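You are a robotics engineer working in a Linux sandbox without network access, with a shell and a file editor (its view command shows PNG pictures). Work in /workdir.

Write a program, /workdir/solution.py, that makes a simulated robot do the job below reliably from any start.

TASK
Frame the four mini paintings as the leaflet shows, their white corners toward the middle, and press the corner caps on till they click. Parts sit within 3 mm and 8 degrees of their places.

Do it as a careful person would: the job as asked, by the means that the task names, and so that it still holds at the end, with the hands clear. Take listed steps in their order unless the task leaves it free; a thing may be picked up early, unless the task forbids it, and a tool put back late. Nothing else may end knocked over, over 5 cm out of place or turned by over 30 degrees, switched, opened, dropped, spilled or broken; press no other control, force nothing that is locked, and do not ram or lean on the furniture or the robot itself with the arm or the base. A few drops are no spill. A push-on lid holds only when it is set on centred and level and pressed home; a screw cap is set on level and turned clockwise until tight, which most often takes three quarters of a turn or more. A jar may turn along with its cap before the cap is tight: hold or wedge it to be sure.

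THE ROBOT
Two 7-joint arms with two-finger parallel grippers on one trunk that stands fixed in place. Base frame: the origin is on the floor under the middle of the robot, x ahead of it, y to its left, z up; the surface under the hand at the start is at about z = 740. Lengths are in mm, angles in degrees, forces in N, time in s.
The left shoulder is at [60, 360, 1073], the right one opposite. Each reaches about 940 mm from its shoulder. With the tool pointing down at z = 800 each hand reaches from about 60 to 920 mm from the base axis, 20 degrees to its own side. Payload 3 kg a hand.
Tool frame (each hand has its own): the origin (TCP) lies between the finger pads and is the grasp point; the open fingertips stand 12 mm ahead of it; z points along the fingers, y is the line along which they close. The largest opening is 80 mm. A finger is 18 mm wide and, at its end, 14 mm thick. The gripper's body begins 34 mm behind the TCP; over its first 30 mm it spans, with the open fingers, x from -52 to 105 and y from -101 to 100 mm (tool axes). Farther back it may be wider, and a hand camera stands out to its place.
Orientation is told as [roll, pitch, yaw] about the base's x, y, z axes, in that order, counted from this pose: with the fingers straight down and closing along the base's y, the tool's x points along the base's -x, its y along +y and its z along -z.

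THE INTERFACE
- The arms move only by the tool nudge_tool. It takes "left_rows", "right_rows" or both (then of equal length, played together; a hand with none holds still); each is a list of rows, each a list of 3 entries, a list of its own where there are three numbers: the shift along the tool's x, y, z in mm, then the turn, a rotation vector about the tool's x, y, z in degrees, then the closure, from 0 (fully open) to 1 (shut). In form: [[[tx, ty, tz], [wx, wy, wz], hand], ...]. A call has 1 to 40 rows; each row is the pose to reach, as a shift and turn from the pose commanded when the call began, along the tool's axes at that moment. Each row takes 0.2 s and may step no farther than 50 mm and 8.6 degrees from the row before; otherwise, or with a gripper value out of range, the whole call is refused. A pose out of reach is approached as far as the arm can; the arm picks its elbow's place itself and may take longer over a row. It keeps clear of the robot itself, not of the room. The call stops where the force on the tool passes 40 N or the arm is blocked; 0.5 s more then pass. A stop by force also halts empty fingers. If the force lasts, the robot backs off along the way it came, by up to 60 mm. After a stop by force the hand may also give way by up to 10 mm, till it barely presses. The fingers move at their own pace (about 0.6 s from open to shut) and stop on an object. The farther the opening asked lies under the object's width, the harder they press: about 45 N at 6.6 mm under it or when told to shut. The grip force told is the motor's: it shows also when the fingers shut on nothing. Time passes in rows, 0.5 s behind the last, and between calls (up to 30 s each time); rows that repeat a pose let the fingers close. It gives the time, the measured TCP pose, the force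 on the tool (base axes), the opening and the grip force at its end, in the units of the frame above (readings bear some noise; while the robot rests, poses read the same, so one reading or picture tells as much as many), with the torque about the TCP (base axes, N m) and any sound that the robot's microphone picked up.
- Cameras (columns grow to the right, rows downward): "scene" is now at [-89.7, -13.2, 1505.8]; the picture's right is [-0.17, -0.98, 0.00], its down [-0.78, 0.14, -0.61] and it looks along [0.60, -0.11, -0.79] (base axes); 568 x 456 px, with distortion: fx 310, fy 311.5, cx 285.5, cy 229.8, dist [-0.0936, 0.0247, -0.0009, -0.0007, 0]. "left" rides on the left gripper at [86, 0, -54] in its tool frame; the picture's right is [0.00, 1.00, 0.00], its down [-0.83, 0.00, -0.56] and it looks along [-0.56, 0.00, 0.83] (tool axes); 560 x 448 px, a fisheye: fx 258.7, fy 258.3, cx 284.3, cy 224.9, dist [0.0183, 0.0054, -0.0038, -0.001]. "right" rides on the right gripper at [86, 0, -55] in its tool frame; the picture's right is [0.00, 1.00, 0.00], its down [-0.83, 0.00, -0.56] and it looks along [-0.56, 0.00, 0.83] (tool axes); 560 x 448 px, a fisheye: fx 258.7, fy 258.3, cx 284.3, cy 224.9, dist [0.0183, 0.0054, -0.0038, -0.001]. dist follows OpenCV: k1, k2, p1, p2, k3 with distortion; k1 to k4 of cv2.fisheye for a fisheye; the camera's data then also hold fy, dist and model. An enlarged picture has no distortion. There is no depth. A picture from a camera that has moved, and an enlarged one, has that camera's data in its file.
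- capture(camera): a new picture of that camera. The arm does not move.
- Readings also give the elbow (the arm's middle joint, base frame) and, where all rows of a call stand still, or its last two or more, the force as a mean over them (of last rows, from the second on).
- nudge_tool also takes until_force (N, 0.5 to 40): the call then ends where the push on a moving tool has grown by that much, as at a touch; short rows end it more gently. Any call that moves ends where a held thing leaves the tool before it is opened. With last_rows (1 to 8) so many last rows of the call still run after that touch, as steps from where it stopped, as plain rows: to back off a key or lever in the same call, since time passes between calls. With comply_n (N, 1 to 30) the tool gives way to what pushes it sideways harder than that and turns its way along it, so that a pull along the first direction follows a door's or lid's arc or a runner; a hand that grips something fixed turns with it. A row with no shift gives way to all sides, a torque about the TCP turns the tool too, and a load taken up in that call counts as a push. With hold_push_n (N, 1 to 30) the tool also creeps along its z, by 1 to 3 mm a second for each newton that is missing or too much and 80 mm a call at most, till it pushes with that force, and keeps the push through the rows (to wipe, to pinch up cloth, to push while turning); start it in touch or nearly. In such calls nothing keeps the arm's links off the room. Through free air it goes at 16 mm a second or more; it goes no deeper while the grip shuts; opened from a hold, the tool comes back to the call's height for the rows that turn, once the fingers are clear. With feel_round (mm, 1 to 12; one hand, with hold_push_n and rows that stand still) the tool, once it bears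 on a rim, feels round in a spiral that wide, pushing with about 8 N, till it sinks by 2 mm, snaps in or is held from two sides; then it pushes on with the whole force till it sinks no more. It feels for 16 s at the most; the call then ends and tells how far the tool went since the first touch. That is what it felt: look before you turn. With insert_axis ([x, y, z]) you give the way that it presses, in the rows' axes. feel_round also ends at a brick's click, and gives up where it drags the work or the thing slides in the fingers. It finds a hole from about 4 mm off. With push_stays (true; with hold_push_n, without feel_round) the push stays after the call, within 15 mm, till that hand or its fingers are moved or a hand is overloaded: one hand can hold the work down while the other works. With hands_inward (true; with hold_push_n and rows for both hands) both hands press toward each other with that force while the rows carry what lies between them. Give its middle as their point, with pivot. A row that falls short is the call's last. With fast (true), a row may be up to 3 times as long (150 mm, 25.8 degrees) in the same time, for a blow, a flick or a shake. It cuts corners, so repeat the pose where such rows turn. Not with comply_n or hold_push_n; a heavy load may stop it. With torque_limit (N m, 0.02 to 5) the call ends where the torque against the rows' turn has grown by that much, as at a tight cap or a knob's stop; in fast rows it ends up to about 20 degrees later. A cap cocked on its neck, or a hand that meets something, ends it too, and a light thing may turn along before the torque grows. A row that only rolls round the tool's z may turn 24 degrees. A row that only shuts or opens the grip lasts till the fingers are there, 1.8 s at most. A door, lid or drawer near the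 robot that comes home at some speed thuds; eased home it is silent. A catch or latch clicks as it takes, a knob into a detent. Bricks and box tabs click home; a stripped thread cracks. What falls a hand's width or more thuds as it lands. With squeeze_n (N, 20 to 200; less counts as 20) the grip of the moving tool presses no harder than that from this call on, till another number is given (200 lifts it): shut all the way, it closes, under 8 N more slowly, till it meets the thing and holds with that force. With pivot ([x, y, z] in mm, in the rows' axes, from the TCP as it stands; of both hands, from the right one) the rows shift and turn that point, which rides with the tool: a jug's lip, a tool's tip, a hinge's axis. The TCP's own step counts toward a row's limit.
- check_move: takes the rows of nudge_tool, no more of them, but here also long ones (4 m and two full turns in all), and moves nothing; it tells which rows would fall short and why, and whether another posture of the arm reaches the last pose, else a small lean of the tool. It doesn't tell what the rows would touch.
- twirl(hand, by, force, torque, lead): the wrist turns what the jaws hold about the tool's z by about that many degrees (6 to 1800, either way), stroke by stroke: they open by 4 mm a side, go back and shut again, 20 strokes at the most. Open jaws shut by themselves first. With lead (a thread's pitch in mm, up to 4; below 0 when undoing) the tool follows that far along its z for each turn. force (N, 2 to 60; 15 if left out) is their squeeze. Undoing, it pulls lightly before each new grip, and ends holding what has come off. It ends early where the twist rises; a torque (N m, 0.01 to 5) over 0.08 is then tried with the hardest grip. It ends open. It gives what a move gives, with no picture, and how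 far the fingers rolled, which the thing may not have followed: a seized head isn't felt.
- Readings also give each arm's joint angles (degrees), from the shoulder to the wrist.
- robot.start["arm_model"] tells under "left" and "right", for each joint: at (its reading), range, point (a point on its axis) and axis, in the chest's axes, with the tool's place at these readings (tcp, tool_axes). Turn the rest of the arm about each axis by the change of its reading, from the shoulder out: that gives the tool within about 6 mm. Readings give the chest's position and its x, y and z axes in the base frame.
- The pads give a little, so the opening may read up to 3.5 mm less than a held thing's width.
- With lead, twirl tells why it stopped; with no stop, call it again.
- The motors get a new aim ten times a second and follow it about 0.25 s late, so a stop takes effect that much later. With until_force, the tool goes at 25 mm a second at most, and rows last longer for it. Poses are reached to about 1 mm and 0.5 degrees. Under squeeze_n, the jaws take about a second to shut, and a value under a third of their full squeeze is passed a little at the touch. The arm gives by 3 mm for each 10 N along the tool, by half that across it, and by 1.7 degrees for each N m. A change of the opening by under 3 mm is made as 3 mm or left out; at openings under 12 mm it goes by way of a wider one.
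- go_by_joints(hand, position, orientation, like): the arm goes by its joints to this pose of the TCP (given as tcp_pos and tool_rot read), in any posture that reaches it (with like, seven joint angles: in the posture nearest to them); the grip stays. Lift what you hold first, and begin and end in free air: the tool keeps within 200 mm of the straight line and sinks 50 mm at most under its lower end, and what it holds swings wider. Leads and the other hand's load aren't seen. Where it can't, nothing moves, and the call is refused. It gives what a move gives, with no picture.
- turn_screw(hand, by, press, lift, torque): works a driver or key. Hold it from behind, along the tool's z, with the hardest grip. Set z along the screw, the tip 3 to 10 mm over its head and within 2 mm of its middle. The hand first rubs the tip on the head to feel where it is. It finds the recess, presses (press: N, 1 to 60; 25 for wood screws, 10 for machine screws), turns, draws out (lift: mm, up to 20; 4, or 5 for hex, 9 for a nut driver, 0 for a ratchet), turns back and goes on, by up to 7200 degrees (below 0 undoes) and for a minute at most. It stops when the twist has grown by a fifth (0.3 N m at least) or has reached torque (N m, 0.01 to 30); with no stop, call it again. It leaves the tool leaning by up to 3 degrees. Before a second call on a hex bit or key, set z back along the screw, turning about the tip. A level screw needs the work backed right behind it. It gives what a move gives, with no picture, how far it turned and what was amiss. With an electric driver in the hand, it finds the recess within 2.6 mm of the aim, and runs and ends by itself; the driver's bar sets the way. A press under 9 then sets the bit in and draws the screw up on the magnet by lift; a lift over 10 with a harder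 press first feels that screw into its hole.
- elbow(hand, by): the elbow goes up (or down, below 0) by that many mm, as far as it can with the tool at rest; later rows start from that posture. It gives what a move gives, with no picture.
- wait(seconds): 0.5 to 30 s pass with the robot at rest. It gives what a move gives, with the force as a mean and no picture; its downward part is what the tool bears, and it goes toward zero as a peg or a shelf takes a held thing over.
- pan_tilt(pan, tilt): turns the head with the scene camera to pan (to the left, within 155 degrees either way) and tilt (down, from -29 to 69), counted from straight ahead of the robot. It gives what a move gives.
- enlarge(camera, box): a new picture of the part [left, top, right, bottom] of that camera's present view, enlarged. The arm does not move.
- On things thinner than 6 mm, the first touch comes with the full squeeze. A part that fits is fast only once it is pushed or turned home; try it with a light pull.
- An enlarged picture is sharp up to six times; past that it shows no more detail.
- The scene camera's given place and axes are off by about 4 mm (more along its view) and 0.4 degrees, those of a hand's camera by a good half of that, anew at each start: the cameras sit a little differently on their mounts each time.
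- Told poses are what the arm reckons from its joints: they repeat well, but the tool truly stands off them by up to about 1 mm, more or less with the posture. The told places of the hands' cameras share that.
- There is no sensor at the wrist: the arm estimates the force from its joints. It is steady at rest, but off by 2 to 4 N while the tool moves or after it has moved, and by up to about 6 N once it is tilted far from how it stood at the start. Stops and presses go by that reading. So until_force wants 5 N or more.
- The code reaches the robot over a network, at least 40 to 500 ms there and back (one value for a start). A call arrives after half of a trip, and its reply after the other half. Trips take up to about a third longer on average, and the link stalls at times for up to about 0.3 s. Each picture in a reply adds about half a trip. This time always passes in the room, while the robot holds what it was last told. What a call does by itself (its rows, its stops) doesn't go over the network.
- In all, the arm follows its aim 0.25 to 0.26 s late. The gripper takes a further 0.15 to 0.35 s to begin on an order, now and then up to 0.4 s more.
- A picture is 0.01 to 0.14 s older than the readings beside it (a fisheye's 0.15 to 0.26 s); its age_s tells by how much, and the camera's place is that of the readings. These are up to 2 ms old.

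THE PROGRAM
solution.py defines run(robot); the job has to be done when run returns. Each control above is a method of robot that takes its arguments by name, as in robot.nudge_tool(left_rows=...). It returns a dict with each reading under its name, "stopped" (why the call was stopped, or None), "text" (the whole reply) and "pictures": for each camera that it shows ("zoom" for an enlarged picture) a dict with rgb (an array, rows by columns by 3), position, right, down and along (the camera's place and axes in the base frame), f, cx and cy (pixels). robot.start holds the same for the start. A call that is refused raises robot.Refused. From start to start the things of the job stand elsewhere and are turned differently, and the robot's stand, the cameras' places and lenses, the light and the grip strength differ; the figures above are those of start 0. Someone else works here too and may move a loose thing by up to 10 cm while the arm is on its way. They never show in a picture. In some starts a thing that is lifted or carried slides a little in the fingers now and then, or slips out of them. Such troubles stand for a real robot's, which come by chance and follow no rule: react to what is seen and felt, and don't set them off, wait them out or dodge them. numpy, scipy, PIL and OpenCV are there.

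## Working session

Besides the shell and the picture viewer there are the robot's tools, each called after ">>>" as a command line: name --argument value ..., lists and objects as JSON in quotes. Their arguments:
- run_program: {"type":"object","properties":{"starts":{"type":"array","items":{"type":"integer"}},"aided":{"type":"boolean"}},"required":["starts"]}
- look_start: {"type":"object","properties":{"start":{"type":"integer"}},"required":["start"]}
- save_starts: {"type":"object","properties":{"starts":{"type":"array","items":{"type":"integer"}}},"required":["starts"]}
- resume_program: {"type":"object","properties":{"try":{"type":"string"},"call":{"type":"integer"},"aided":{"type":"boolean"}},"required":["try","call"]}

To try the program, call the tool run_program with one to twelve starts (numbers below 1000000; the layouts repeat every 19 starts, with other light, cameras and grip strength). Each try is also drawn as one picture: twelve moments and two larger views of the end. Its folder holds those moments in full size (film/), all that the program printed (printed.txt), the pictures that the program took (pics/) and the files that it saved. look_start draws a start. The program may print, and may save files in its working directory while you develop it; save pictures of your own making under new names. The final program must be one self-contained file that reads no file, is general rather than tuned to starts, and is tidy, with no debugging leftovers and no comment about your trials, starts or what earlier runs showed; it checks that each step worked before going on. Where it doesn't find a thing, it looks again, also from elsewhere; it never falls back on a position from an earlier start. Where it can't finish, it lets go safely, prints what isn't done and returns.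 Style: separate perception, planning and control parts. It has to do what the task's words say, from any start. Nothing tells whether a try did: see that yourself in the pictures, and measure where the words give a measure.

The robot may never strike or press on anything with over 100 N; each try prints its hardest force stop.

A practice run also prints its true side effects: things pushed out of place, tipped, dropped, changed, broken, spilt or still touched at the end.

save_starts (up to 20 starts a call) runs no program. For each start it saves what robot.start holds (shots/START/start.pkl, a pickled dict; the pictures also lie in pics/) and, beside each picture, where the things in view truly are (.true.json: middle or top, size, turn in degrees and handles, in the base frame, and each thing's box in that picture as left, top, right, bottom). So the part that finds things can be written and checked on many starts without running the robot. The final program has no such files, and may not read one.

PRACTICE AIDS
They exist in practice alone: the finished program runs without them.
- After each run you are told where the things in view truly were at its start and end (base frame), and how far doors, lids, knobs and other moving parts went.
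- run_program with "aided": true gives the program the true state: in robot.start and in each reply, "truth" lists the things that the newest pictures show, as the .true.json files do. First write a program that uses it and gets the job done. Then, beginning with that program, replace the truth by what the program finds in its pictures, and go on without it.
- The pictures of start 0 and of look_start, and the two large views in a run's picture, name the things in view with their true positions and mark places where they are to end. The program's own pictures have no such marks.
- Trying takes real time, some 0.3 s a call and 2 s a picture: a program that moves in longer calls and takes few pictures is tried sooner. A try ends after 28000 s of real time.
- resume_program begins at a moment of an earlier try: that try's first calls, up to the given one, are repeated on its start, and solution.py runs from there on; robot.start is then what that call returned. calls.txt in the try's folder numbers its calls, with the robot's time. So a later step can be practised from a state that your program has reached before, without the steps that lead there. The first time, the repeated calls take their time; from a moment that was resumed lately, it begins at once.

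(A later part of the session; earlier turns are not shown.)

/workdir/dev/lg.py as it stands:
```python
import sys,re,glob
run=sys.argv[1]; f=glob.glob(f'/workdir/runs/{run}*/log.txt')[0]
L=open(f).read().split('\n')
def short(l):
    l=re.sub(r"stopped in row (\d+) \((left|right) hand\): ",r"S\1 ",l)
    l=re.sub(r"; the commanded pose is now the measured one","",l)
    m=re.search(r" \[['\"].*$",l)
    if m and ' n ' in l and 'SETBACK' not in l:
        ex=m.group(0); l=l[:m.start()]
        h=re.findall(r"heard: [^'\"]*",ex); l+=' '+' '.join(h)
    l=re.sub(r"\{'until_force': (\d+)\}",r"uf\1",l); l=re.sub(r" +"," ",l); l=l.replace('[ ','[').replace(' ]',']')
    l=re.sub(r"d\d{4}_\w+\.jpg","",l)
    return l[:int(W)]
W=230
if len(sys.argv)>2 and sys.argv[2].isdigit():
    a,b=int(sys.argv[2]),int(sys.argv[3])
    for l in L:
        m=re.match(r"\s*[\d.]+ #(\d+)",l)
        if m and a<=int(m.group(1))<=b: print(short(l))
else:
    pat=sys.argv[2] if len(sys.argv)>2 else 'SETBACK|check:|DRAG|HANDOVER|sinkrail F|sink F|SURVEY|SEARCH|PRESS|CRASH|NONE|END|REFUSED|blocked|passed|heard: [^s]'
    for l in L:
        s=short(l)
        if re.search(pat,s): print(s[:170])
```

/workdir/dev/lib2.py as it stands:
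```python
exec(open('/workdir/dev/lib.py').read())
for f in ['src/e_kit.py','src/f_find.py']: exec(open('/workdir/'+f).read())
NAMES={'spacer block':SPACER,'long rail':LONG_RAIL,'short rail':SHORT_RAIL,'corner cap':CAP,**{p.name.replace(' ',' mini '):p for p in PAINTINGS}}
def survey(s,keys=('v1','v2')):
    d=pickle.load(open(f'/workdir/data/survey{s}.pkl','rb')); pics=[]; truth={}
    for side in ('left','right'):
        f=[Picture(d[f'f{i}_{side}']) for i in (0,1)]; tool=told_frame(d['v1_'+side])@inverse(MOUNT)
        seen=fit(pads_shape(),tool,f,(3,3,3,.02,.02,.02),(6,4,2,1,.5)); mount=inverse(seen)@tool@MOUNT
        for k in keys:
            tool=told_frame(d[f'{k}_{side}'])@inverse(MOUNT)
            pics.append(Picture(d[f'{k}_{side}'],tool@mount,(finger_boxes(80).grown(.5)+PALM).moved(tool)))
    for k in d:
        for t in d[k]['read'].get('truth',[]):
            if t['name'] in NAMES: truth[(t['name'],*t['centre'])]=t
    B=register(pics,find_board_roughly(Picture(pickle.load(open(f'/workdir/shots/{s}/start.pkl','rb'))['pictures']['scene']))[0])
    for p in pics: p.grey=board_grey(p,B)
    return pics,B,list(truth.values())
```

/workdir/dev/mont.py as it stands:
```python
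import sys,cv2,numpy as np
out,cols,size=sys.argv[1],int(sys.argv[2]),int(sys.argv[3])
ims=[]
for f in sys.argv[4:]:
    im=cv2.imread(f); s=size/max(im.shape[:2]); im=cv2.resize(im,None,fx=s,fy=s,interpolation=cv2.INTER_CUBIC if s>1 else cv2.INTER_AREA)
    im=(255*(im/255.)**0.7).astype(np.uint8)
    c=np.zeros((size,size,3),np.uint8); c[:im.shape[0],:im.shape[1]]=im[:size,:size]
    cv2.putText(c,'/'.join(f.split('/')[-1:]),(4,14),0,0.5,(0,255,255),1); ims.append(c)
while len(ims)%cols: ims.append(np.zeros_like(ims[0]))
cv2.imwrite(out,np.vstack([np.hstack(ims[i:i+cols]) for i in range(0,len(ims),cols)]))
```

```bash
cd /workdir && cat src/g_plan.py
```

```text
# ======================================================================================
# Planning: grips, reach, where a part goes next, and the way there
# ======================================================================================

# A hold is a way to have a part between the jaws: the tool's pose in the part's frame (grip) and in the
# room (tool), the part's width there, the opening to come with, and a cost. Costs of about 1 are mild.
HOLD = np.dtype([('grip', float, (4, 4)), ('tool', float, (4, 4)), ('width', float), ('opening', float),
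                 ('cost', float)])
# The gap between a finger and the part, the margin round the finger, and the cost of having no more room.
ROOMS = ((10.0, 5.0, 0.0), (6.0, 4.0, 0.15), (3.5, 2.5, 0.5), (1.75, 1.5, 1.2), (1.75, 0.3, 2.0), (1.0, 0.2, 3.5))
CRUISE_HEIGHT = 62.0
DRAG_LENGTH = 28.0
DETOUR_COST = 3.5
QUARTER_TURN_COST = 5.5


def as_holds(entries):
    return np.array(entries, HOLD).view(np.recarray)


def joined(holds):
    return np.concatenate(holds).view(np.recarray)


def box_holds(kind, middle, half, axis):
    """The holds across one axis of a box within a part."""
    holds, width = [], 2 * half[axis]
    for side, angle in itertools.product((-1, 1), range(0, 360, 10)):
        closing = side * np.eye(3)[axis]
        rotation = axes(rot(closing * angle) @ np.eye(3)[axis - 1], closing)
        across, along = rotation[:, 0], rotation[:, 2]
        spare = max(3.5, np.abs(across) @ half - 9)
        for offset in np.linspace(-spare, spare, 3 if spare < 8 else 5 if spare < 40 else 11):
            entry = np.min((half + offset * across * np.sign(along)) / np.maximum(np.abs(along), 1e-6))
            for depth, cost in ((4.3, 1.8), (8, 0.9), (11, 0.1), (14, 0.0))[0 if kind.slender and angle % 90 == 0 else 1:]:
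                grip = pose(rotation, middle + offset * across + (depth - 12 - entry) * along)
                cost += (np.linalg.norm(middle + offset * across) / (4 + 0.6 * kind.half[0])) ** 2
                holds.append((grip, grip, width, width, cost))
    holds = as_holds(holds)
    return holds[(finger_boxes(width + 0.2).grown((1.5, 0, 0)) + HAND.grown(3)).fit_at(holds.grip, kind.solids)]


def cap_holds():
    """The holds across a cap. They cost the more, the less of its wall lies between the pads."""
    holds, wall = [], np.outer(np.linspace(-6.75, 4.35, 12), EZ)
    for side, angle, across, along in grid([-1, 1], range(0, 360, 5), range(-6, 7, 3), np.arange(4.75, 11, 1.5)):
        grip = pose(axes(rot(EY * angle) @ EX, side * EY)) @ shift(-across, 0, -along)
        x, _, z = apply(inverse(grip), wall).T
        covered = np.mean((np.abs(x) < 8) & (z < 10))
        if covered > 0.45:
            holds.append((grip, grip, CAP.size[1], CAP.size[1], 2 * (1 - covered) ** 2 + (across / 7) ** 2))
    return as_holds(holds)


@cache
def holds_of(kind):
    """All the holds of a kind of part."""
    if kind is CAP:
        return cap_holds()
    if not kind.slender:
        return joined([box_holds(kind, np.zeros(3), kind.half, axis) for axis in range(3)])
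    return joined([box_holds(kind, np.zeros(3), kind.half - LAP_LENGTH * EX, axis) for axis in (1, 2)])


def loose_cap_holds(holds, cap):
    """Holds that start askew or aside of a cap, which the closing jaws then turn or sweep into line."""
    lying, middle = abs(tilt(cap) - 90) < 45, shift(*cap[:3, 3])
    found = []
    for skew, aside in [(s, 0) for s in ((-20, -10, 10, 20) if lying else (-5, 5))] + [(0, a) for a in (-28, -14, 14, 28)]:
        found.append(holds.copy())
        found[-1].tool = middle @ turn(EZ, skew) @ inverse(middle) @ holds.tool @ shift(y=aside)
        found[-1].opening += lying * abs(skew) / 4 + 2 * abs(aside)
        found[-1].cost += lying * (skew / 15) ** 2 + abs(aside) / 14
    return found


def pitch_of(tools):
    """How far each tool leans about its closing axis; above zero its camera's side is raised."""
    return np.degrees(np.arctan2(tools[..., 2, 0], -tools[..., 2, 2]))


def roll_of(tools):
    """How far each tool's closing axis is off the level."""
    return np.abs(angle_between(tools[..., :3, 1], EZ) - 90)


def in_line(tools, tool, distance=8.0, angle=9.0):
    """Which of the tool poses lie straight over or under another one, and are turned as it is."""
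    return ((np.linalg.norm(tools[..., :2, 3] - tool[:2, 3], axis=-1) < distance)
            & (np.sum(tools[..., :3, :3] * tool[:3, :3], axis=(-2, -1)) > 1 + 2 * np.cos(np.radians(angle))))


def leaning_tools(yaws, pitches):
    """Tool poses at the origin, for each yaw and pitch."""
    return poses(rot(np.outer(yaws, EZ))[:, None] @ TOOL_DOWN @ rot(np.outer(pitches, EY)), np.zeros(3))


def room_for(tools, widths, spans, obstacles, rooms=ROOMS):
    """For each tool pose, the cost of the room that the hand has there and the opening that fits it.

    The jaws have to open wider than span, and to close down to width.
    """
    costs, openings = np.full(len(tools), np.inf), np.zeros(len(tools))
    clear = HAND.fit_at(tools, obstacles)
    for width, span in set(zip(widths, spans)):
        rows = np.nonzero(clear & (widths == width) & (spans == span))[0]
        for gap, margin, cost in rooms[::-1]:
            opening = min(80.0, span + 2 * gap)
            fingers = finger_boxes(width, opening).grown((0.6 * margin, margin, 1.5))
            rows = rows[fingers.fit_at(tools[rows], obstacles)]
            costs[rows], openings[rows] = cost, opening
    rows = np.nonzero(np.isfinite(costs))[0]
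    for margin, cost in ((12.0, 0.8), (5.0, 1.2), (2.5, 2.5)):
        rows = rows[~HAND.grown(margin).fit_at(tools[rows], obstacles)]
        costs[rows] += cost
    return costs, openings


def cheapest(costs, finish, chunk, limit=None):
    """The cheapest move that finish(rows) gives. It adds the costs that take long to work out, to a chunk at a time."""
    order = np.argsort(costs)[:np.isfinite(costs).sum()][:limit]
    best = None
    for first in range(0, len(order), chunk):
        if best and best.cost < costs[order[first]] + 0.6:
            break
        best = better(best, finish(order[first:first + chunk]))
    return best


def better(*moves):
    return min((move for move in moves if move and np.isfinite(move.cost)), key=lambda move: move.cost, default=None)


class Reach:
    """What tool poses cost one arm."""

    def __init__(self, kinematics):
        self.kinematics = kinematics
        self.known, self.failed = {}, []

    def joints(self, tools):
        """Roughly the joint angles for each tool pose; not numbers where it is out of reach."""
        cells = np.rint(np.hstack([tools[:, :3, 3] / 12, tools[:, :3, 1] / 0.08, tools[:, :3, 2] / 0.08]))
        keys = [cell.tobytes() for cell in cells.astype(np.int16)]
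        new = {key: tool for key, tool in zip(keys, tools) if key not in self.known}
        if new:
            joints, reached = self.kinematics.solve(list(new.values()))
            self.known.update(zip(new, np.where(reached[:, None], joints, np.nan)))
        return np.array([self.known[key] for key in keys]).reshape(-1, 7)

    def strain(self, tools, wrist):
        """The cost of each tool pose, coming from the last joint's angle wrist.

        Besides the joints' limits, it shuns an elbow that leans back to where the cameras have not looked.
        """
        joints = self.joints(tools)
        middle = (self.kinematics.low[6] + self.kinematics.high[6]) / 2
        limits = ((joints[:, 1], 70, 90), (joints[:, 1], 2, -9), (np.abs(joints[:, 2]), 12, 40),
                  (joints[:, 3], 155, 166), (joints[:, 3], 65, 45), (np.abs(joints[:, 4]), 60, 115),
                  (joints[:, 5], 15, -8), (np.abs(joints[:, 6] - middle), 110, 132))
        costs = sum(np.maximum((angles - easy) / (hard - easy), 0) ** 2 for angles, easy, hard in limits)
        costs += np.abs(joints[:, 6] - wrist) / 300
        for tool in self.failed:
            costs += 3.0 * in_line(tools, tool, 15, 17)
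        return np.nan_to_num(costs, nan=np.inf)


@dataclass
class Move:
    """What a hand does with a part: it brings it to target and opens to opening.

    There the part is fitted to its place, or taken over by the other hand, or else set down.
    A part that is dragged is not gripped at all.
    """

    cost: float
    hand: object
    hold: np.record
    target: np.ndarray
    opening: float
    place: np.ndarray = None
    takeover: np.record = None
    dragged: bool = False


class Planner:
    """Chooses poses and paths for the hands from what is known of the scene. It moves nothing."""

    def __init__(self, scene, hands):
        self.scene, self.hands = scene, hands
        self.bases = sum((arm_base_boxes(hand.kinematics.shoulder) for hand in hands), Boxes())

    def other(self, hand):
        return self.hands[1 - self.hands.index(hand)]

    def obstacles(self, without=None):
        """What a hand at work must keep clear of, also when it is lifted from there."""
        return self.scene.obstacles(without) + self.bases + self.bases.moved(shift(z=-85))

    def holds_on(self, part):
        """The holds on a loose part that a hand has room for, with their openings."""
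        spins = part.kind.symmetries[:(len(part.kind.symmetries) + 1) // 2]
        holds = joined([holds_of(part.kind)] * len(spins))
        holds.tool = part.frame @ np.repeat(spins, len(holds) // len(spins), axis=0) @ holds.grip
        pitch, roll = pitch_of(holds.tool), roll_of(holds.tool)
        holds.cost += (pitch / 60) ** 2 + (roll / (6 if part.kind is CAP else 25)) ** 2
        holds = holds[(pitch > -32) & (pitch < 62) & (roll < (8 if part.kind is CAP else 30))]
        if part.kind is CAP and self.scene.overhang(part) > 0:
            holds = joined([holds, *loose_cap_holds(holds, part.frame)])
        costs, holds.opening = room_for(holds.tool, holds.width, holds.opening, self.obstacles(part))
        holds.cost += costs
        return holds[np.isfinite(costs)]

    def within_reach(self, hand, holds, part):
        """The holds that a hand can get to, with what that costs it."""
        sideways = apply(inverse(self.scene.board), part.frame[:3, 3])[1]
        holds = holds[np.argsort(holds.cost)[:6000]]
        holds.cost += hand.reach.strain(holds.tool, hand.joints[6]) + 0.5 * hand.parked
        holds.cost += np.maximum(-hand.outward * sideways - 250, 0) / 50 + 0.7 * ~in_line(holds.tool, hand.pose)
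        return holds[np.isfinite(holds.cost)]

    def first_move(self, part):
        """The best way to bring a loose part nearer to its place, or None."""
        holds = self.holds_on(part)
        choices = [(hand, self.within_reach(hand, holds, part)) for hand in self.hands]
        best = self.best_use(part, choices, part.kind in self.scene.step())
        if part.kind.slender and lies_flat(part.frame) and self.scene.overhang(part) > 0:
            best = better(best, *[self.dragging(hand, part) for hand in self.hands])
        return best

    def dragging(self, hand, part):
        """The best move that draws a rail away from the board's edge, under the tips of the shut fingers.

        This suits a rail on its side; one that stands on its narrow face tends to tip and jam.
        """
        middle = part.frame[:3, 3]
        pull = DRAG_LENGTH * off_board_direction(self.scene.board, part.frame)
        tools = shift(*middle + EZ * (np.abs(part.frame[2, :3]) @ part.kind.half + 12)) @ leaning_tools(
            heading(part.frame) + np.array([90, 270]), [0])
        holds = self.within_reach(hand, as_holds([(inverse(part.frame) @ tool, tool, 0, 0, 0) for tool in tools]), part)
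        obstacles = self.obstacles(part)
        holds = holds[HAND.grown(5).fit_at(holds.tool, obstacles) & HAND.grown(5).fit_at(shift(*pull) @ holds.tool, obstacles)]
        if not len(holds) or part.solids.moved(shift(*pull + 5 * EZ)).touching(obstacles).any():
            return None
        hold = holds[np.argmin(holds.cost)]
        turns_left = np.rint(tilt(part.frame) / 90)
        cost = hold.cost + DETOUR_COST * (1 + part.detours) + QUARTER_TURN_COST * turns_left + (1 if turns_left == 1 else 5)
        return Move(cost, hand, hold, shift(*pull) @ part.frame, 0.0, dragged=True)

    @staticmethod
    def present_hold(hand):
        return as_holds([(hand.load.grip, hand.pose, hand.load.width, hand.load.width, 0.0)])

    def next_move(self, hand):
        """The best thing to do with the part that a hand holds, or None. A grip that keeps failing is given up."""
        may_fit = hand.load.part.kind in self.scene.step() and hand.load.tries < 3
        return self.best_use(hand.load.part, [(hand, self.present_hold(hand))], may_fit)

    def putting_away(self, hand):
        return self.setting_down(hand, hand.load.part, self.present_hold(hand))

    def best_use(self, part, choices, may_fit):
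        best = better(*[self.fitting(hand, part, holds) for hand, holds in choices if may_fit])
        if best is None or best.cost > DETOUR_COST + 1:
            best = better(best, *[self.setting_down(hand, part, holds) for hand, holds in choices])
            if part.kind.slender:
                best = better(best, *[self.handing_over(hand, part, holds[tilt(holds.grip) < 120])
                                      for hand, holds in choices])
        return best

    def fitting(self, hand, part, holds):
        """The best move straight to a free place."""
        kind, obstacles = part.kind, self.obstacles(part)
        ends = [(place, place @ spin) for place in self.scene.free_places(kind)
                for spin in kind.symmetries[::1 + (kind is CAP)]]
        targets = self.scene.board @ np.array([end for _, end in ends])
        pitch = pitch_of(holds.grip)
        unseen = np.maximum(inverse(holds.grip)[:, 0, 3] + kind.half[0] - 95, 0)
        suitable = ((roll_of(holds.grip) < 6) & (pitch > -27) & (pitch < 33)
                    & (np.linalg.norm(holds.grip[:, :2, 3], axis=1) < 33))
        costs = np.where(suitable, holds.cost + (pitch / 22) ** 2 + unseen / 30, np.inf)

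        def finish(rows):
            i, j = grid(rows, range(len(targets))).astype(int).T
            tools = targets[j] @ holds.grip[i]
            wrists = np.repeat(hand.reach.joints(holds.tool[rows])[:, 6], len(targets))
            totals = costs[i] + hand.reach.strain(tools, np.nan_to_num(wrists))
            totals += np.linalg.norm((tools - holds.tool[i])[:, :3, 3], axis=1) / 1000
            near = np.nonzero(totals < totals.min() + 2)[0]
            if not len(near):
                return None
            widths = holds.width[i[near]]
            room, openings = room_for(tools[near], widths, widths, obstacles, ROOMS[1:5])
            best = np.argmin(totals[near] + 0.3 * room)
            k = near[best]
            return Move(totals[k] + 0.3 * room[best], hand, holds[i[k]], targets[j[k]], openings[best], ends[j[k]][0])

        return cheapest(costs, finish, 30)

    def setting_down(self, hand, part, holds):
        """The best move to a free spot of the board, where the part ends as near upright as the hold allows."""
        kind, board, obstacles = part.kind, self.scene.board, self.obstacles(part)
        pitches = np.arange(-25, 56, 5)
        leans = leaning_tools([0], pitches)
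        attitudes = leans @ inverse(holds.grip)[:, None]
        ups = attitudes[..., 2, :3]
        heights = np.abs(ups) @ kind.half
        lowest = apply_each(leans, (HAND.grown(4) + finger_boxes(0).grown(1.8)).corners())[..., 2].min(1)
        heights = np.maximum(heights, attitudes[..., 2, 3] - lowest)
        rest = kind.half[np.argmax(np.abs(ups), axis=-1)]
        turns_left = np.rint(tilt(attitudes) / 90)
        costs = (holds.cost[:, None] + DETOUR_COST * (1 + part.detours) + (heights - rest) / 2 + (pitches / 60) ** 2
                 + (QUARTER_TURN_COST + DETOUR_COST * part.detours) * turns_left)
        aslant = np.abs(ups).max(-1) < np.cos(np.radians(np.where(turns_left > 0, 17, 27)))
        costs[(heights > rest + 8) | (rest > 26) | aslant] = np.inf
        spots = board @ poses(rot(np.outer(np.arange(0, 360, 30), EZ))[:, None],
                              grid(np.arange(-140, 121, 26), np.arange(-320, 321, 32), [0]))
        awkward = np.linalg.norm(spots[:, :2, 3] - part.frame[:2, 3], axis=1) / 600
        for arm in self.hands:
            distance = np.linalg.norm(spots[:, :2, 3] - arm.kinematics.shoulder[:2], axis=1)
            awkward += np.minimum(np.maximum(np.abs(distance - 550) - 130, 0) / 100, 1.0)

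        def finish(rows):
            i, j = np.unravel_index(rows[0], costs.shape)
            resting = pose(attitudes[i, j, :3, :3], heights[i, j] * EZ)
            patch = Boxes(shift(z=21), (*(np.abs(resting[:2, :3]) @ kind.half + 22), 20))
            on_board = off_board(apply_each(inverse(board) @ spots, patch.grown(-12).corners())).max((1, 2)) < 0
            free = np.nonzero(on_board)[0][patch.fit_at(spots[on_board], obstacles)]
            cramped = awkward[free] + 0.8 * ~patch.grown((20, 20, 0)).fit_at(spots[free], obstacles)
            if turns_left[i, j]:
                cramped += 2.0 * ~patch.grown((105, 15, 0)).fit_at(spots[free], obstacles)
            free, cramped = free[np.argsort(cramped)[:240]], np.sort(cramped)[:240]
            tools = spots[free] @ resting @ holds.grip[i]
            widths = np.full(len(free), holds.width[i])
            room, openings = room_for(tools, widths, widths, obstacles, ROOMS[1:3])
            wrist = np.nan_to_num(hand.reach.joints(holds.tool[[i]])[0, 6])
            totals = costs[i, j] + cramped + room + hand.reach.strain(tools, wrist)
            if not len(free):
                return None
            k = np.argmin(totals)
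            return Move(totals[k], hand, holds[i], spots[free[k]] @ resting, openings[k])

        return cheapest(costs.ravel(), finish, 1, 16)

    def handing_over(self, hand, part, holds):
        """The best move that lets the other hand take a rail over from a quarter turn round it."""
        taker, obstacles = self.other(hand), self.obstacles(part)
        square = holds_of(part.kind)[np.abs(holds_of(part.kind).grip[:, 0, 2]) < 0.05]
        square.opening = square.width + 24
        square.cost += (QUARTER_TURN_COST * np.rint(2 - tilt(square.grip) / 90)
                        + DETOUR_COST * (np.abs(square.grip[:, 0, 3]) > 33))
        middle = (hand.kinematics.shoulder + taker.kinematics.shoulder) / 2
        meetings = poses(rot(np.outer(np.arange(0, 360, 20), EZ))[:, None],
                         grid([400, 480, 560], [-70, 0, 70], [170, 270]) + (*middle[:2], self.scene.board[2, 3]))

        def finish(rows):
            hold = holds[rows[0]]
            giver = (HAND + finger_boxes(hold.width, hold.width + 24)).grown(5).moved(hold.grip)
            options = square[np.abs(square.grip[:, :3, 2] @ hold.grip[:3, 2]) < 0.2]
            body = HAND + finger_boxes(18, 48)
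            options = options[body.fit_at(options.grip, giver) & body.fit_at(options.grip @ shift(z=-40), giver)]
            moves = []
            for option in options[np.argsort(options.cost)[:6]]:
                targets = meetings @ pose(swing(hold.grip[:3, 2] + option.grip[:3, 2], -EZ))
                targets = targets[(targets @ hold.grip)[:, 1, 2] * hand.outward < -0.45]
                totals = hold.cost + option.cost + DETOUR_COST + np.zeros(len(targets))
                for arm, tools in ((hand, targets @ hold.grip), (taker, targets @ option.grip)):
                    totals += arm.reach.strain(tools, arm.joints[6])
                    totals[~HAND.grown(30).fit_at(tools, obstacles)] = np.inf
                if len(targets):
                    moves.append(Move(totals.min(), hand, hold, targets[np.argmin(totals)], hold.width + 24,
                                      takeover=option))
            return better(*moves)

        far_out = np.maximum(1 - np.abs(holds.grip[:, 0, 3]) / (0.6 * part.kind.half[0]), 0)
        return cheapest(np.where(np.abs(holds.grip[:, 0, 2]) < 0.4, holds.cost + 6 * far_out, np.inf), finish, 1, 30)

    def hidden(self, hand, tool, point):
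        """How much of what lies round a point the board and the frame hide from the camera of a hand at tool."""
        ring = point + 6 * rot(np.outer(np.arange(0, 360, 45), EZ)) @ EX
        return self.scene.fixed().hide((tool @ hand.mount)[:3, 3], ring).mean()

    def view(self, hand, point, distance):
        """The cost and the tool pose of a view of a point from above and from that distance."""
        pitches, offsets = np.array([0, 15, 30]), distance * grid([-0.25, 0, 0.25], [-0.25, 0, 0.25], [0])
        tools = leaning_tools(np.arange(0, 360, 20), pitches)
        sighted = apply(hand.mount, distance * EZ)
        tools = poses(tools[:, None, :3, :3], (point - tools[:, :3, :3] @ sighted)[:, None] + offsets)
        costs = (hand.reach.strain(tools, hand.joints[6]) + np.abs(pitch_of(tools) - 15) / 50
                 + np.resize(2 * np.linalg.norm(offsets, axis=1) / distance, len(tools)))
        costs[~(HAND + finger_boxes(80)).grown(15).fit_at(tools, self.obstacles())] = np.inf
        return min(((costs[k] + 5 * self.hidden(hand, tools[k], point), tools[k]) for k in np.argsort(costs)[:100]),
                   key=lambda entry: entry[0])

    def parking(self, hand):
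        """Tool poses off to the hand's own side, with the elbow ahead of the shoulder, the best first."""
        spot = apply(self.scene.board, (0, 510 * hand.outward, 320))
        spot[0] = hand.kinematics.shoulder[0] + 540
        tools = pose(None, spot) @ leaning_tools(np.arange(0, 360, 30), [0])
        middle = (hand.kinematics.low[6] + hand.kinematics.high[6]) / 2
        return tools[np.argsort(hand.reach.strain(tools, (2 * hand.joints[6] + middle) / 3))[:3]]

    def routes(self, hand, goal):
        """Paths on which a hand and its load get to a pose without touching anything, the plainest first."""
        other = self.other(hand)
        obstacles = self.scene.obstacles() + self.bases + other.body().moved(other.pose)
        body = hand.body()
        joints = hand.kinematics.solve(goal)[0][0]
        shares = np.linspace(0, 1, 3 + int(np.abs(joints - hand.joints).max() / 20))
        plain = hand.kinematics.forward(hand.joints + shares[:, None] * (joints - hand.joints))[0]
        plain[0], plain[-1] = hand.aim, goal
        under = plain[:, 2, 3] - apply_each(plain, body.corners())[..., 2].min(1)
        plain[:, 2, 3] = np.maximum(hand.aim[2, 3] + shares * (goal - hand.aim)[2, 3],
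                                    self.scene.board[2, 3] + CRUISE_HEIGHT + under)
        distance, angle = apart(hand.aim, goal)
        paths = [[goal]] if distance < 70 and angle < 30 else []
        for detour in ((0, 0, 0), (0, 0, 50), (-80, 0, 30), (80, 0, 30), (-160, 0, 60), (0, 100 * hand.outward, 90)):
            paths.append([plain[0], *(shift(*detour) @ plain[1:-1]), plain[-1], goal])
        for margin in (12, 1):
            for path in paths:
                steps = np.array(dense([hand.aim, *path], 20))
                ends = np.minimum(*[np.linalg.norm(steps[:, :2, 3] - end[:2, 3], axis=1) for end in (hand.aim, goal)])
                if body.grown(margin).fit_at(steps[ends > 30], obstacles).all() and HAND.fit_at(steps, obstacles).all():
                    yield path
```

```bash
cd /workdir && python3 dev/lg.py 014_start46 "FETCH|examine|SETBACK|found|first|PLACED" | cut -c1-200 | sed -n 38,150p | grep -v "found.*rail\|found cap" | head -90; python3 dev/lg.py 014_start53 410 430 | grep -v "^ *[0-9.]* #[0-9]* [lr] n" | cut -c1-200
```

```text
 144.7 #101 first r c1.2 p0 r0 w32/52 g[-0. 0. 8.] fit [-34. 44. 19.] y90 t0
 150.5 #105 examine 0.89 [-90.2 207.8 9.6] y103 t0 moved [0.1 0.6 -0.8]  | true spacer block d[-0.2 1.2 -1.1] y103.0 t0
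 150.5 #105 first r c0.3 p0 r0 w32/52 g[-0. 0. 8.] fit [-34. 44. 19.] y90 t0
 152.4 #108 examine 0.88 [-90.3 207.6 10.1] y103 t0 moved [-0.1 -0.3 0.5]  | true spacer block d[-0.3 0.9 -0.5] y103.0 t0
 152.4 #108 first r c0.3 p0 r0 w32/52 g[-0. 0. 8.] fit [-34. 44. 19.] y90 t0
 172.7 #124 PLACED spacer [-34. 44. 19.] y-90 t0
 172.7 #124 FETCH spacer [-170.5 187.2 10.5] y117 t0
 172.7 #124 first r c1.3 p-10 r0 w32/52 g[-1.4 0. 8.] fit [34. 44. 19.] y90 t0
 176.1 #128 examine 0.80 [-171.1 188.1 9.4] y117 t0 moved [-0.6 0.9 -1.1]  | true spacer block d[-0.9 1.2 -0.9] y117.0 t0
 176.1 #128 first r c1.4 p-10 r0 w32/52 g[-1.4 0. 8.] fit [34. 44. 19.] y90 t0
 178.0 #131 examine 0.83 [-170.9 187.7 10.] y117 t0 moved [0.1 -0.3 0.6]  | true spacer block d[-0.7 0.9 -0.3] y117.0 t0
 178.0 #131 first r c1.4 p-10 r0 w32/52 g[-1.4 0. 8.] fit [34. 44. 19.] y90 t0
 199.3 #148 PLACED spacer [34. 44. 19.] y-90 t0
 199.3 #148 FETCH gold painting [15. 190.2 8.] y-90 t0
 199.3 #148 first r c0.9 p0 r0 w50/70 g[0. 0. 6.] fit [-34. 44. 25.] y-90 t0
 202.7 #152 examine 0.27 [15.1 197.3 7.] y-90 t0 moved [0.1 7.1 -1.]  | true gold mini painting d[-0.3 7.6 -1.8] y-90.0 t0
 206.6 #157 SETBACK the part is not where it was ['assemble', 'advance', 'fetch', 'inspect']
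 207.7 #158 FETCH pink painting [107.3 174.1 7.9] y89 t0
 207.7 #158 first l c2.5 p0 r0 w70/80 g[0. -16. 6.] fit [34. -44. 25.] y-90 t0
 217.2 #164 examine 0.84 [108.4 173.9 5.9] y89 t0 moved [1.1 -0.2 -2.1]  | true pink mini painting d[-0.1 -0. -2.3] y89.0 t0
 217.2 #164 first l c1.3 p-0 r0 w70/80 g[0. -16. 9.] fit [34. -44. 25.] y-90 t0
 219.0 #167 examine 0.82 [108.5 174. 6.2] y89 t0 moved [0.1 0.1 0.3]  | true pink mini painting d[-0.1 0.1 -2.1] y89.0 t0
 219.0 #167 first l c1.3 p-0 r0 w70/80 g[0. -16. 9.] fit [34. -44. 25.] y-90 t0
 239.8 #180 PLACED pink painting [34. -44. 25.] y-90 t0
 239.8 #180 FETCH teal painting [14.9 -190.1 8.] y90 t0
 239.8 #180 first l c1.9 p-0 r0 w70/80 g[0. -0. 6.] fit [34. 44. 25.] y-90 t0
 243.8 #185 examine 0.78 [14.6 -189. 5.5] y90 t0 moved [-0.4 1.1 -2.5]  | true teal mini painting d[-2.3 0.6 -2.6] y90.0 t0
 243.8 #185 first l c1.3 p0 r0 w70/80 g[0. -0. 9.] fit [34. 44. 25.] y-90 t0
 245.7 #188 examine 0.82 [14.8 -188.9 6.] y91 t1 moved [0.3 0.1 0.5]  | true teal mini painting d[-2. 0.7 -2.1] y90.0 t0
 245.7 #188 first l c1.3 p1 r0 w70/80 g[0. -0. 9.] fit [34. 44. 25.] y-90 t0
 269.8 #204 PLACED teal painting [34. 44. 25.] y-90 t0
 269.8 #204 FETCH blue painting [100.4 -190.1 7.9] y-90 t0
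 269.8 #204 first l c1.4 p10 r0 w70/80 g[0. 1.6 9.] fit [-34. -44. 25.] y-90 t0
 273.7 #208 examine 0.83 [102. -188.6 5.5] y-90 t0 moved [1.6 1.5 -2.5]  | true blue mini painting d[-0.1 0.4 -3.2] y-90.0 t0
 273.7 #208 first l c1.4 p10 r0 w70/80 g[0. 2.1 11.9] fit [-34. -44. 25.] y-90 t0
 275.7 #211 examine 0.77 [102. -188.8 5.8] y-90 t0 moved [-0. -0.2 0.3]  | true blue mini painting d[-0.1 0.2 -2.9] y-90.0 t0
 275.7 #211 first l c1.4 p10 r0 w70/80 g[0. 2.1 11.9] fit [-34. -44. 25.] y-90 t0
 294.9 #226 PLACED blue painting [-34. -44. 25.] y-90 t0
 324.3 #253 found gold painting 0.76 [15.2 190.1 8.2] y-90 t0 | true gold mini painting d[-0.4 -0.4 -0.7] y-90.0 t0
 324.3 #253 FETCH gold painting [15.2 190.1 8.2] y-90 t0
 324.3 #253 first r c1.3 p0 r0 w50/70 g[0. 0. 6.] fit [-34. 44. 25.] y-90 t0
 359.4 #257 examine 0.38 [15.4 191.2 7.1] y-90 t1 moved [0.2 1.1 -1.1]  | true gold mini painting d[0.2 1.6 -1.6] y-90.0 t0
 363.2 #262 SETBACK the part is not where it was ['assemble', 'advance', 'fetch', 'inspect']
 399.9 #293 found gold painting 0.30 [25.4 180.4 8.1] y-180 t180 | true gold mini painting d[10. -10.5 -0.6] y-90.0 t0
 399.9 #293 FETCH gold painting [25.4 180.4 8.1] y-180 t180
 399.9 #293 first r c16.2 p-0 r0 w50/70 g[0. 0. -6.] down [16. 192. 8.] y180 t180
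 434.4 #297 examine 0.48 [25.6 180.5 7.7] y0 t0 moved [0.2 0.1 -0.4]  | true gold mini painting d[10.6 -9.7 -1.5] y-90.0 t0
 434.4 #297 first r c1.9 p-0 r0 w70/80 g[0. -0. 9.] fit [-34. 44. 25.] y-90 t0
 439.1 #300 examine 0.26 [25.2 181.4 9.1] y-0 t1 moved [-0.5 0.9 1.4]  | true gold mini painting d[10.2 -8.8 -0.1] y-90.0 t0
 444.0 #306 SETBACK the part is not where it was ['assemble', 'advance', 'fetch', 'inspect']
 479.5 #336 found gold painting 0.29 [15.3 164.4 8.] y90 t180 | true gold mini painting d[-0.5 -26. -0.7] y-90.0 t0
 479.5 #336 FETCH gold painting [15.3 164.4 8.] y90 t180
 479.5 #336 first r c16.2 p0 r0 w50/70 g[-0. 0. -6.] down [42. -192. 8.] y0 t180
 514.4 #340 examine 0.31 [15. 160.2 5.5] y-90 t0 moved [-0.2 -4.3 -2.5]  | true gold mini painting d[-0.1 -29.7 -3.4] y-90.0 t0
 518.3 #345 SETBACK the part is not where it was ['assemble', 'advance', 'fetch', 'inspect']
 556.0 #376 found gold painting 0.31 [-0.3 190.6 24.6] y91 t90 | true gold mini painting d[-16.3 0. 15.7] y-90.0 t0
 556.0 #376 FETCH gold painting [-0.3 190.6 24.6] y91 t90
 556.0 #376 first l c10.2 p60 r0 w70/80 g[0. 14.7 8.9] down [68. -192. 10.1] y-90 t5
 593.2 #382 examine 0.42 [2.1 196.9 25.] y90 t90 moved [2.4 6.3 0.4]  | true gold mini painting d[-13.5 5.3 16.2] y-90.0 t0
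 593.2 #382 first l c8.3 p60 r0 w70/80 g[0. 22.8 6.3] down [68. -192. 10.1] y-90 t5
 595.9 #385 examine 0.41 [3. 199.7 25.9] y90 t90 moved [1. 2.8 0.9]  | true gold mini painting d[-12.6 8.2 17.] y-90.0 t0
 595.9 #385 first l c8.4 p60 r0 w70/80 g[0. 22.8 6.3] down [68. -192. 10.1] y-90 t5
 606.2 #390 SETBACK the jaws did not get the part ['assemble', 'advance', 'fetch', 'take']
 608.5 #392 FETCH gold painting [3. 199.7 25.9] y90 t90
 608.5 #392 first l c10.7 p-30 r0 w70/80 g[0. 25.2 8.5] down [-114. -192. 10.1] y90 t5
 617.3 #397 examine 0.08 [9. 200.8 26.4] y91 t90 moved [6. 1.1 0.5]  | true gold mini painting d[-6.5 10.5 17.3] y-90.0 t0
 618.7 #399 found gold painting 0.33 [4.3 199.9 7.9] y-0 t180 | true gold mini painting d[-11.2 9.6 -1.2] y-90.0 t0
 622.2 #402 found gold painting 0.33 [15.2 211.5 8.3] y90 t180 | true gold mini painting d[-1.1 22. -1.5] y-90.0 t0
 622.2 #402 SETBACK the part is not where it was ['assemble', 'advance', 'fetch', 'inspect']
 624.1 #403 FETCH gold painting [15.2 211.5 8.3] y90 t180
 624.1 #403 first l c16.4 p-10 r0 w50/70 g[1.6 0. -9.] down [-36. -192. 8.] y0 t180
 628.9 #407 examine 0.46 [15.9 214.3 8.2] y90 t180 moved [0.7 2.7 -0.1]  | true gold mini painting d[-1. 24.2 -1.2] y-90.0 t0
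 628.9 #407 first l c15.6 p-10 r0 w50/70 g[1.6 0. -9.] down [-36. -192. 8.] y0 t180
 631.0 #410 examine 0.43 [15.9 221.8 8.] y90 t0 moved [-0. 7.5 -0.2]  | true gold mini painting d[-1.1 31.7 -1.4] y-90.0 t0
 631.0 #410 first l c2.6 p10 r0 w50/70 g[1.6 0. 9.] fit [-34. 44. 25.] y-90 t0
 637.3 #413 examine 0.20 [16.1 221.6 7.5] y90 t0 moved [0.2 -0.2 -0.5]  | true gold mini painting d[-0.9 31.5 -1.9] y-90.0 t0
 640.1 #416 found gold painting 0.23 [-1.5 157.4 25.] y7 t90 | true gold mini painting d[-16.8 -32.8 15.5] y-90.0 t0
 644.5 #419 found gold painting 0.20 [21.2 183.5 25.] y68 t90 | true gold mini painting d[5.4 -7.8 15.4] y-90.0 t0
 644.5 #419 SETBACK the part is not where it was ['assemble', 'advance', 'fetch', 'inspect']
 646.2 #420 FETCH gold painting [21.2 183.5 25.] y68 t90
 646.2 #420 first r c9.9 p-30 r0 w70/80 g[0. 12.1 7.] down [-88. -224. 10.1] y30 t5
 630.8 #410 anchor [0.8 -1.5 0.8]
 630.8 #411 examine 0.85 [-149.4 -46.3 6.4] y0 t0 moved [-1.4 2.2 -0.4]  | true corner cap d[-0.9 0.1 -0.9] y176.0 t0
 630.8 #411 first r c0.5 p-0 r0 w15/35 g[-0. 0. 7.7] fit [-84. -104. 39.8] y0 t0
 634.2 #414 examine 0.01 [-149.4 -46.3 6.4] y0 t0 moved [-0. -0. -0.]  | true corner cap d[-24.9 -76.9 -0.9] y-179.0 t1
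 637.3 #416 SEARCH NEAR
 637.3 #417 anchor [-0.5 2. -0.3]
 637.3 #417 found cap 0.50 [-120.9 40.1 6.7] y0 t0 | true corner cap d[-0.1 0.6 -0.8] y-179.0 t0
 637.3 #417 SETBACK the part is not where it was ['assemble', 'advance', 'fetch', 'inspect']
 638.9 #418 FETCH cap [-157.2 -131. 6.8] y0 t0
 638.9 #418 first r c1.2 p0 r0 w15/35 g[-0. 0. 7.7] fit [-84. -104. 39.8] y0 t0
 641.8 #421 anchor [-0.3 -0.8 -0.3]
 641.8 #422 examine 0.87 [-157.7 -130.7 7.1] y0 t0 moved [-0.5 0.3 0.4]  | true corner cap d[-0.9 0. -0.7] y-59.0 t0
 641.8 #422 first r c0.5 p-0 r0 w15/35 g[-0. 0. 7.7] fit [-84. -104. 39.7] y0 t0
 645.2 #425 examine 0.85 [-157.8 -130.6 6.9] y0 t0 moved [-0.1 0. -0.2]  | true corner cap d[-1. 0.1 -0.9] y-59.0 t0
 645.2 #425 first r c0.5 p-0 r0 w15/35 g[-0. 0. 7.7] fit [-84. -104. 39.7] y0 t0
```

```bash
cd /workdir && R=runs/014_start46 && python3 dev/mont.py v/a.png 4 400 $R/d0152_ex.jpg $R/d0257_ex.jpg $R/d0297_ex.jpg $R/d0300_ex.jpg $R/d0340_ex.jpg $R/d0382_ex.jpg $R/d0407_ex.jpg $R/d0413_ex.jpg; cat dev/lib3.py; ls dev; cat dev/t_det.py
```

```text
exec(open('/workdir/dev/lib2.py').read())
for f in ['g_plan','h_control','i_job']: exec(open(f'/workdir/src/{f}.py').read())
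class Fake:
    def __init__(s,n): s.start=pickle.load(open(f'/workdir/shots/{n}/start.pkl','rb'))
all_plan.sh
base.py
dbg.py
drv.py
e2.py
e3.py
e4.py
e5.py
elb.py
find0.py
lg.py
lib.py
lib2.py
lib3.py
lib4.py
m_col.py
m_fing.py
m_panel.py
m_parts.py
m_post.py
mk.py
mk_scene.py
mont.py
odd.py
rect.py
res.py
sub.py
t.py
t_det.py
t_find.py
t_kin.py
t_plan.py
t_show.py
exec(open('/workdir/dev/lib2.py').read())
for s in map(int,sys.argv[1:]):
    pics,B,truth=pickle.load(open(f'/tmp/s{s}.pkl','rb')); t0=time.time()
    L=find_leaflet(pics,B)
    spots=grid(np.arange(-215,260,4.),np.arange(-520,521,4.),[0]); spots=spots[np.maximum(np.abs(spots[:,0]-4)-112,np.abs(spots[:,1])-126)>0]
    find_parts.all=[]
    f=find_parts(pics,B,spots,[k for k in KINDS for _ in k.places],[],leaflet_boxes().moved(find_leaflet(pics,B))); out=[]
    for p in f:
        T=[t for t in truth if NAMES[t['name']] is p.kind]
        t=min(T,key=lambda t:np.linalg.norm(p.frame[:3,3]-t['centre'])); e=np.linalg.norm(p.frame[:3,3]-t['centre'])
        dy=(heading(p.frame)-t['yaw']+180)%360-180
        if not p.kind.white_corner: dy=(dy+90)%180-90
        dt=tilt(p.frame)-t['tilt']
        if p.kind is CAP: dy=dt=0
        if e>5 or abs(dy)>4 or abs(dt)>5 or p.score<0.3: out.append(f"{p.kind.name} {p.score:.2f} e{e:.0f} y{dy:.0f} t{tilt(p.frame):.0f}/{t['tilt']}")
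    false={}
    for p in find_parts.all:
        if min(np.linalg.norm(p.frame[:3,3]-t['centre']) for t in truth if NAMES[t['name']] is p.kind)>30: false[p.kind.name[:6]]=max(false.get(p.kind.name[:6],0),round(float(p.score),2))
    print(s,(B[:3,3]-(MAT[int(s)][0]+15,MAT[int(s)][1],758)).round(0),len(f),f'{time.time()-t0:.0f}s',out,'FALSE',{k:v for k,v in false.items() if v>0.15},flush=True)
```

View /workdir/v/a.png

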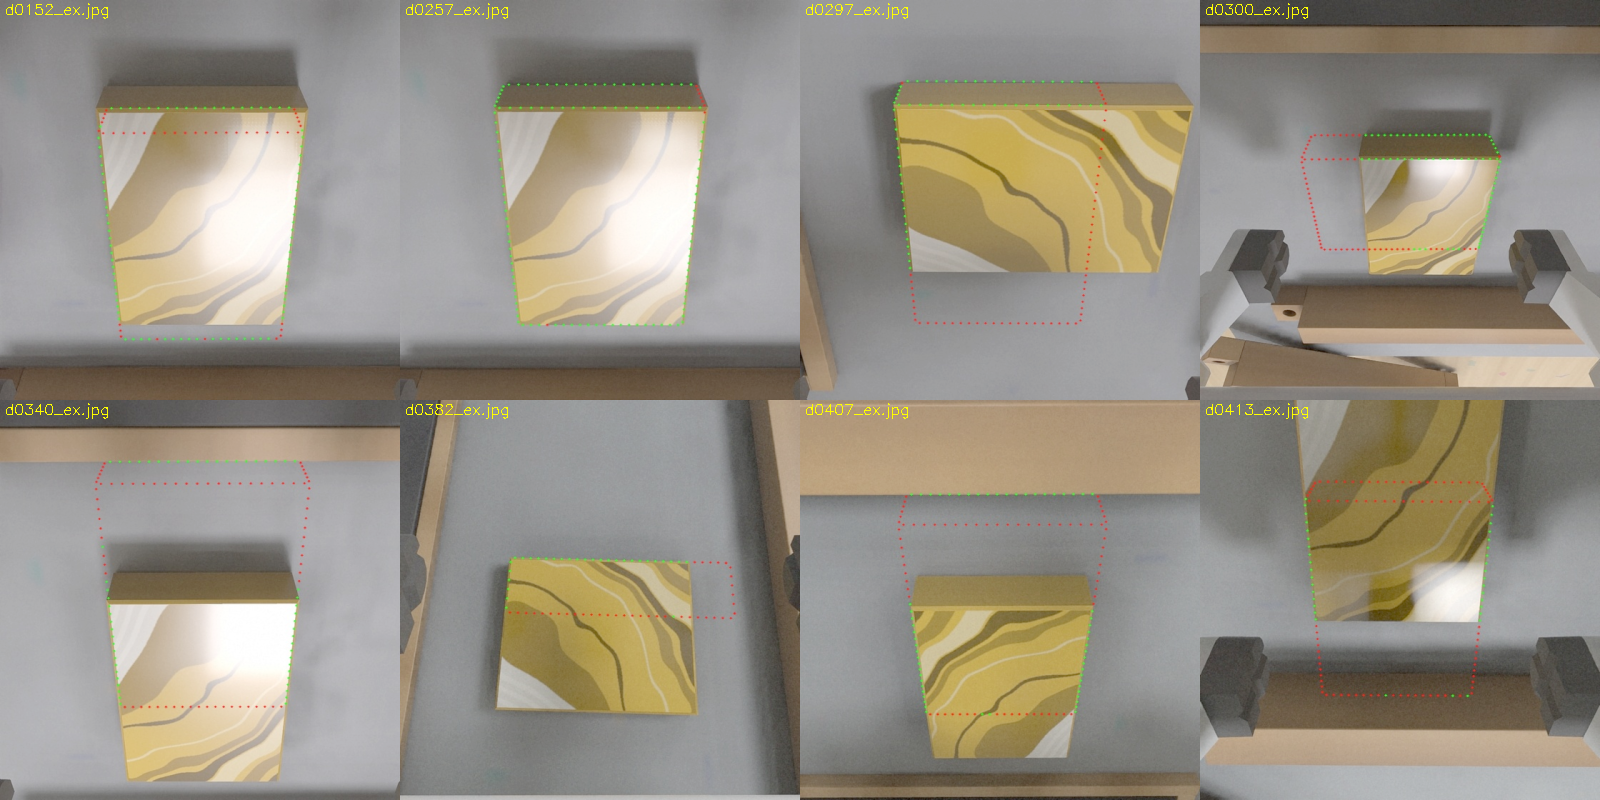

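```bash
cd /workdir && cat dev/lib2.py && cat src/a_geometry.py | sed -n 1,188p
```

```text
exec(open('/workdir/dev/lib.py').read())
for f in ['src/e_kit.py','src/f_find.py']: exec(open('/workdir/'+f).read())
NAMES={'spacer block':SPACER,'long rail':LONG_RAIL,'short rail':SHORT_RAIL,'corner cap':CAP,**{p.name.replace(' ',' mini '):p for p in PAINTINGS}}
def survey(s,keys=('v1','v2')):
    d=pickle.load(open(f'/workdir/data/survey{s}.pkl','rb')); pics=[]; truth={}
    for side in ('left','right'):
        f=[Picture(d[f'f{i}_{side}']) for i in (0,1)]; tool=told_frame(d['v1_'+side])@inverse(MOUNT)
        seen=fit(pads_shape(),tool,f,(3,3,3,.02,.02,.02),(6,4,2,1,.5)); mount=inverse(seen)@tool@MOUNT
        for k in keys:
            tool=told_frame(d[f'{k}_{side}'])@inverse(MOUNT)
            pics.append(Picture(d[f'{k}_{side}'],tool@mount,(finger_boxes(80).grown(.5)+PALM).moved(tool)))
    for k in d:
        for t in d[k]['read'].get('truth',[]):
            if t['name'] in NAMES: truth[(t['name'],*t['centre'])]=t
    B=register(pics,find_board_roughly(Picture(pickle.load(open(f'/workdir/shots/{s}/start.pkl','rb'))['pictures']['scene']))[0])
    for p in pics: p.grey=board_grey(p,B)
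    return pics,B,list(truth.values())
import itertools
from dataclasses import dataclass
from functools import cache, cached_property

import cv2
import numpy as np
from scipy.spatial.transform import Rotation

# ======================================================================================
# Geometry. Poses are 4 x 4 matrices, lengths mm, angles degrees.
# ======================================================================================

EX, EY, EZ = np.eye(3)


def pose(rotation=None, position=(0, 0, 0)):
    result = np.eye(4)
    if rotation is not None:
        result[:3, :3] = rotation
    result[:3, 3] = position
    return result


def poses(rotations, positions):
    """An array of poses, from rotations and positions that broadcast together."""
    count = np.broadcast_shapes(np.shape(rotations)[:-2], np.shape(positions)[:-1])
    result = np.tile(np.eye(4), (*count, 1, 1))
    result[..., :3, :3], result[..., :3, 3] = rotations, positions
    return result.reshape(-1, 4, 4)


def grid(*values):
    """All combinations of the values, one to a row."""
    return np.stack(np.meshgrid(*values, indexing='ij'), axis=-1).reshape(-1, len(values)).astype(float)


def shift(x=0.0, y=0.0, z=0.0):
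    return pose(None, (x, y, z))


def rot(vector):
    """Rotation matrix (or matrices) of a rotation vector in degrees."""
    return Rotation.from_rotvec(np.asarray(vector, float), degrees=True).as_matrix()


def rotvec(matrix):
    return Rotation.from_matrix(matrix[..., :3, :3]).as_rotvec(degrees=True)


def turn(axis, angle):
    return pose(rot(np.asarray(axis) * angle))


def inverse(frame):
    return np.linalg.inv(frame)


def apply(frame, points):
    return np.asarray(points) @ frame[:3, :3].T + frame[:3, 3]


def apply_each(frames, points):
    """The points as each of the frames places them."""
    return points @ frames[:, :3, :3].transpose(0, 2, 1) + frames[:, None, :3, 3]


def unit(vectors):
    vectors = np.asarray(vectors, float)
    return vectors / (np.linalg.norm(vectors, axis=-1, keepdims=True) + 1e-12)


def angle_between(a, b):
    return np.degrees(np.arccos(np.clip(np.sum(unit(a) * unit(b), axis=-1), -1, 1)))


def apart(a, b):
    """Distance and angle between two poses."""
    return np.linalg.norm(a[:3, 3] - b[:3, 3]), np.linalg.norm(rotvec(a[:3, :3].T @ b[:3, :3]))


def swing(a, b):
    """The smallest rotation that takes direction a to direction b."""
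    axis = np.cross(a, b)
    if np.linalg.norm(axis) < 1e-9:
        axis = np.cross(a, np.eye(3)[np.argmin(np.abs(a))])
    return rot(unit(axis) * angle_between(a, b))


def axes(z, y):
    """The rotation with the given z axis whose y axis is nearest to y."""
    z = unit(z)
    x = unit(np.cross(y, z))
    return np.column_stack([x, np.cross(z, x), z])


def mixed(start, end, share):
    """The pose that share of the way from start to end."""
    way = rotvec(start[:3, :3].T @ end[:3, :3])
    return pose(start[:3, :3] @ rot(way * share), start[:3, 3] + share * (end - start)[:3, 3])


def dense(path, pace):
    """Poses along a path, after its first, no farther apart than pace and 8 degrees."""
    steps = []
    for start, end in zip(path, path[1:]):
        distance, angle = apart(start, end)
        count = int(np.ceil(max(distance / pace, angle / 8.2, 1e-6)))
        steps += [mixed(start, end, (k + 1) / count) for k in range(count)]
    return steps


def raised(frame, height):
    return shift(z=height) @ frame


def tilt(frame):
    return angle_between(frame[..., :3, 2], EZ)


def heading(frame):
    return np.degrees(np.arctan2(frame[1, 0], frame[0, 0]))


class Boxes:
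    """A set of oriented boxes."""

    SIGNS = np.array(list(itertools.product((-1.0, 1.0), repeat=3)))

    def __init__(self, frames=(), halves=()):
        self.frames = np.asarray(frames, float).reshape(-1, 4, 4)
        self.halves = np.asarray(halves, float).reshape(-1, 3)

    @classmethod
    def spanning(cls, *spans):
        """Boxes along the axes, each given as (x0, x1, y0, y1, z0, z1)."""
        spans = np.asarray(spans, float).reshape(-1, 3, 2)
        return cls([pose(None, span.mean(1)) for span in spans], np.ptp(spans, axis=2) / 2)

    def __len__(self):
        return len(self.halves)

    def __add__(self, other):
        return Boxes(np.concatenate([self.frames, other.frames]), np.concatenate([self.halves, other.halves]))

    def moved(self, frame):
        return Boxes(frame @ self.frames, self.halves)

    def grown(self, margin):
        return Boxes(self.frames, self.halves + margin)

    def corners(self):
        local = self.SIGNS[None] * self.halves[:, None]
        return (local @ self.frames[:, :3, :3].transpose(0, 2, 1) + self.frames[:, None, :3, 3]).reshape(-1, 3)

    def touching(self, other):
        """For each box, whether it overlaps any of the other boxes."""
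        mine, theirs = self.frames[:, :3, :3].transpose(0, 2, 1), other.frames[:, :3, :3].transpose(0, 2, 1)
        offsets = other.frames[None, :, :3, 3] - self.frames[:, None, :3, 3]
        spans = (self.halves[:, None] @ np.abs(mine)) + (other.halves[:, None] @ np.abs(theirs))[:, 0]
        i, j = np.nonzero(np.all(np.abs(offsets) < spans, axis=2))
        mine, theirs = mine[i], theirs[j]
        lines = np.concatenate([mine, theirs, np.cross(mine[:, :, None], theirs[:, None]).reshape(-1, 9, 3)], axis=1)
        reach = sum(np.abs(lines @ rows.transpose(0, 2, 1)) @ halves[:, :, None]
                    for rows, halves in ((mine, self.halves[i]), (theirs, other.halves[j])))
        parted = np.any(np.abs(lines @ offsets[i, j][:, :, None]) > reach + 1e-6, axis=(1, 2))
        return np.bincount(i[~parted], minlength=len(self)) > 0

    def fit_at(self, frames, other):
        """For each of the frames, whether these boxes, placed by it, stay clear of the other boxes."""
        frames = np.reshape(frames, (-1, 4, 4))
        clear = np.empty(len(frames), bool)
        for first in range(0, len(frames), 300):
            some = frames[first:first + 300]
            placed = Boxes(some[:, None] @ self.frames, np.tile(self.halves, (len(some), 1)))
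            clear[first:first + 300] = ~placed.touching(other).reshape(len(some), -1).any(1)
        return clear

    def hide(self, eye, points):
        """Which of the points the boxes hide from the eye."""
        hidden = np.zeros(len(points), bool)
        for frame, half in zip(self.frames, self.halves):
            start = (eye - frame[:3, 3]) @ frame[:3, :3]
            ray = (points - eye) @ frame[:3, :3]
            ray = np.where(np.abs(ray) < 1e-9, 1e-9, ray)
            a, b = (-half - start) / ray, (half - start) / ray
            enter, leave = np.minimum(a, b).max(1), np.maximum(a, b).min(1)
            hidden |= (enter < leave) & (enter < 1) & (leave > 0)
        return hidden
```

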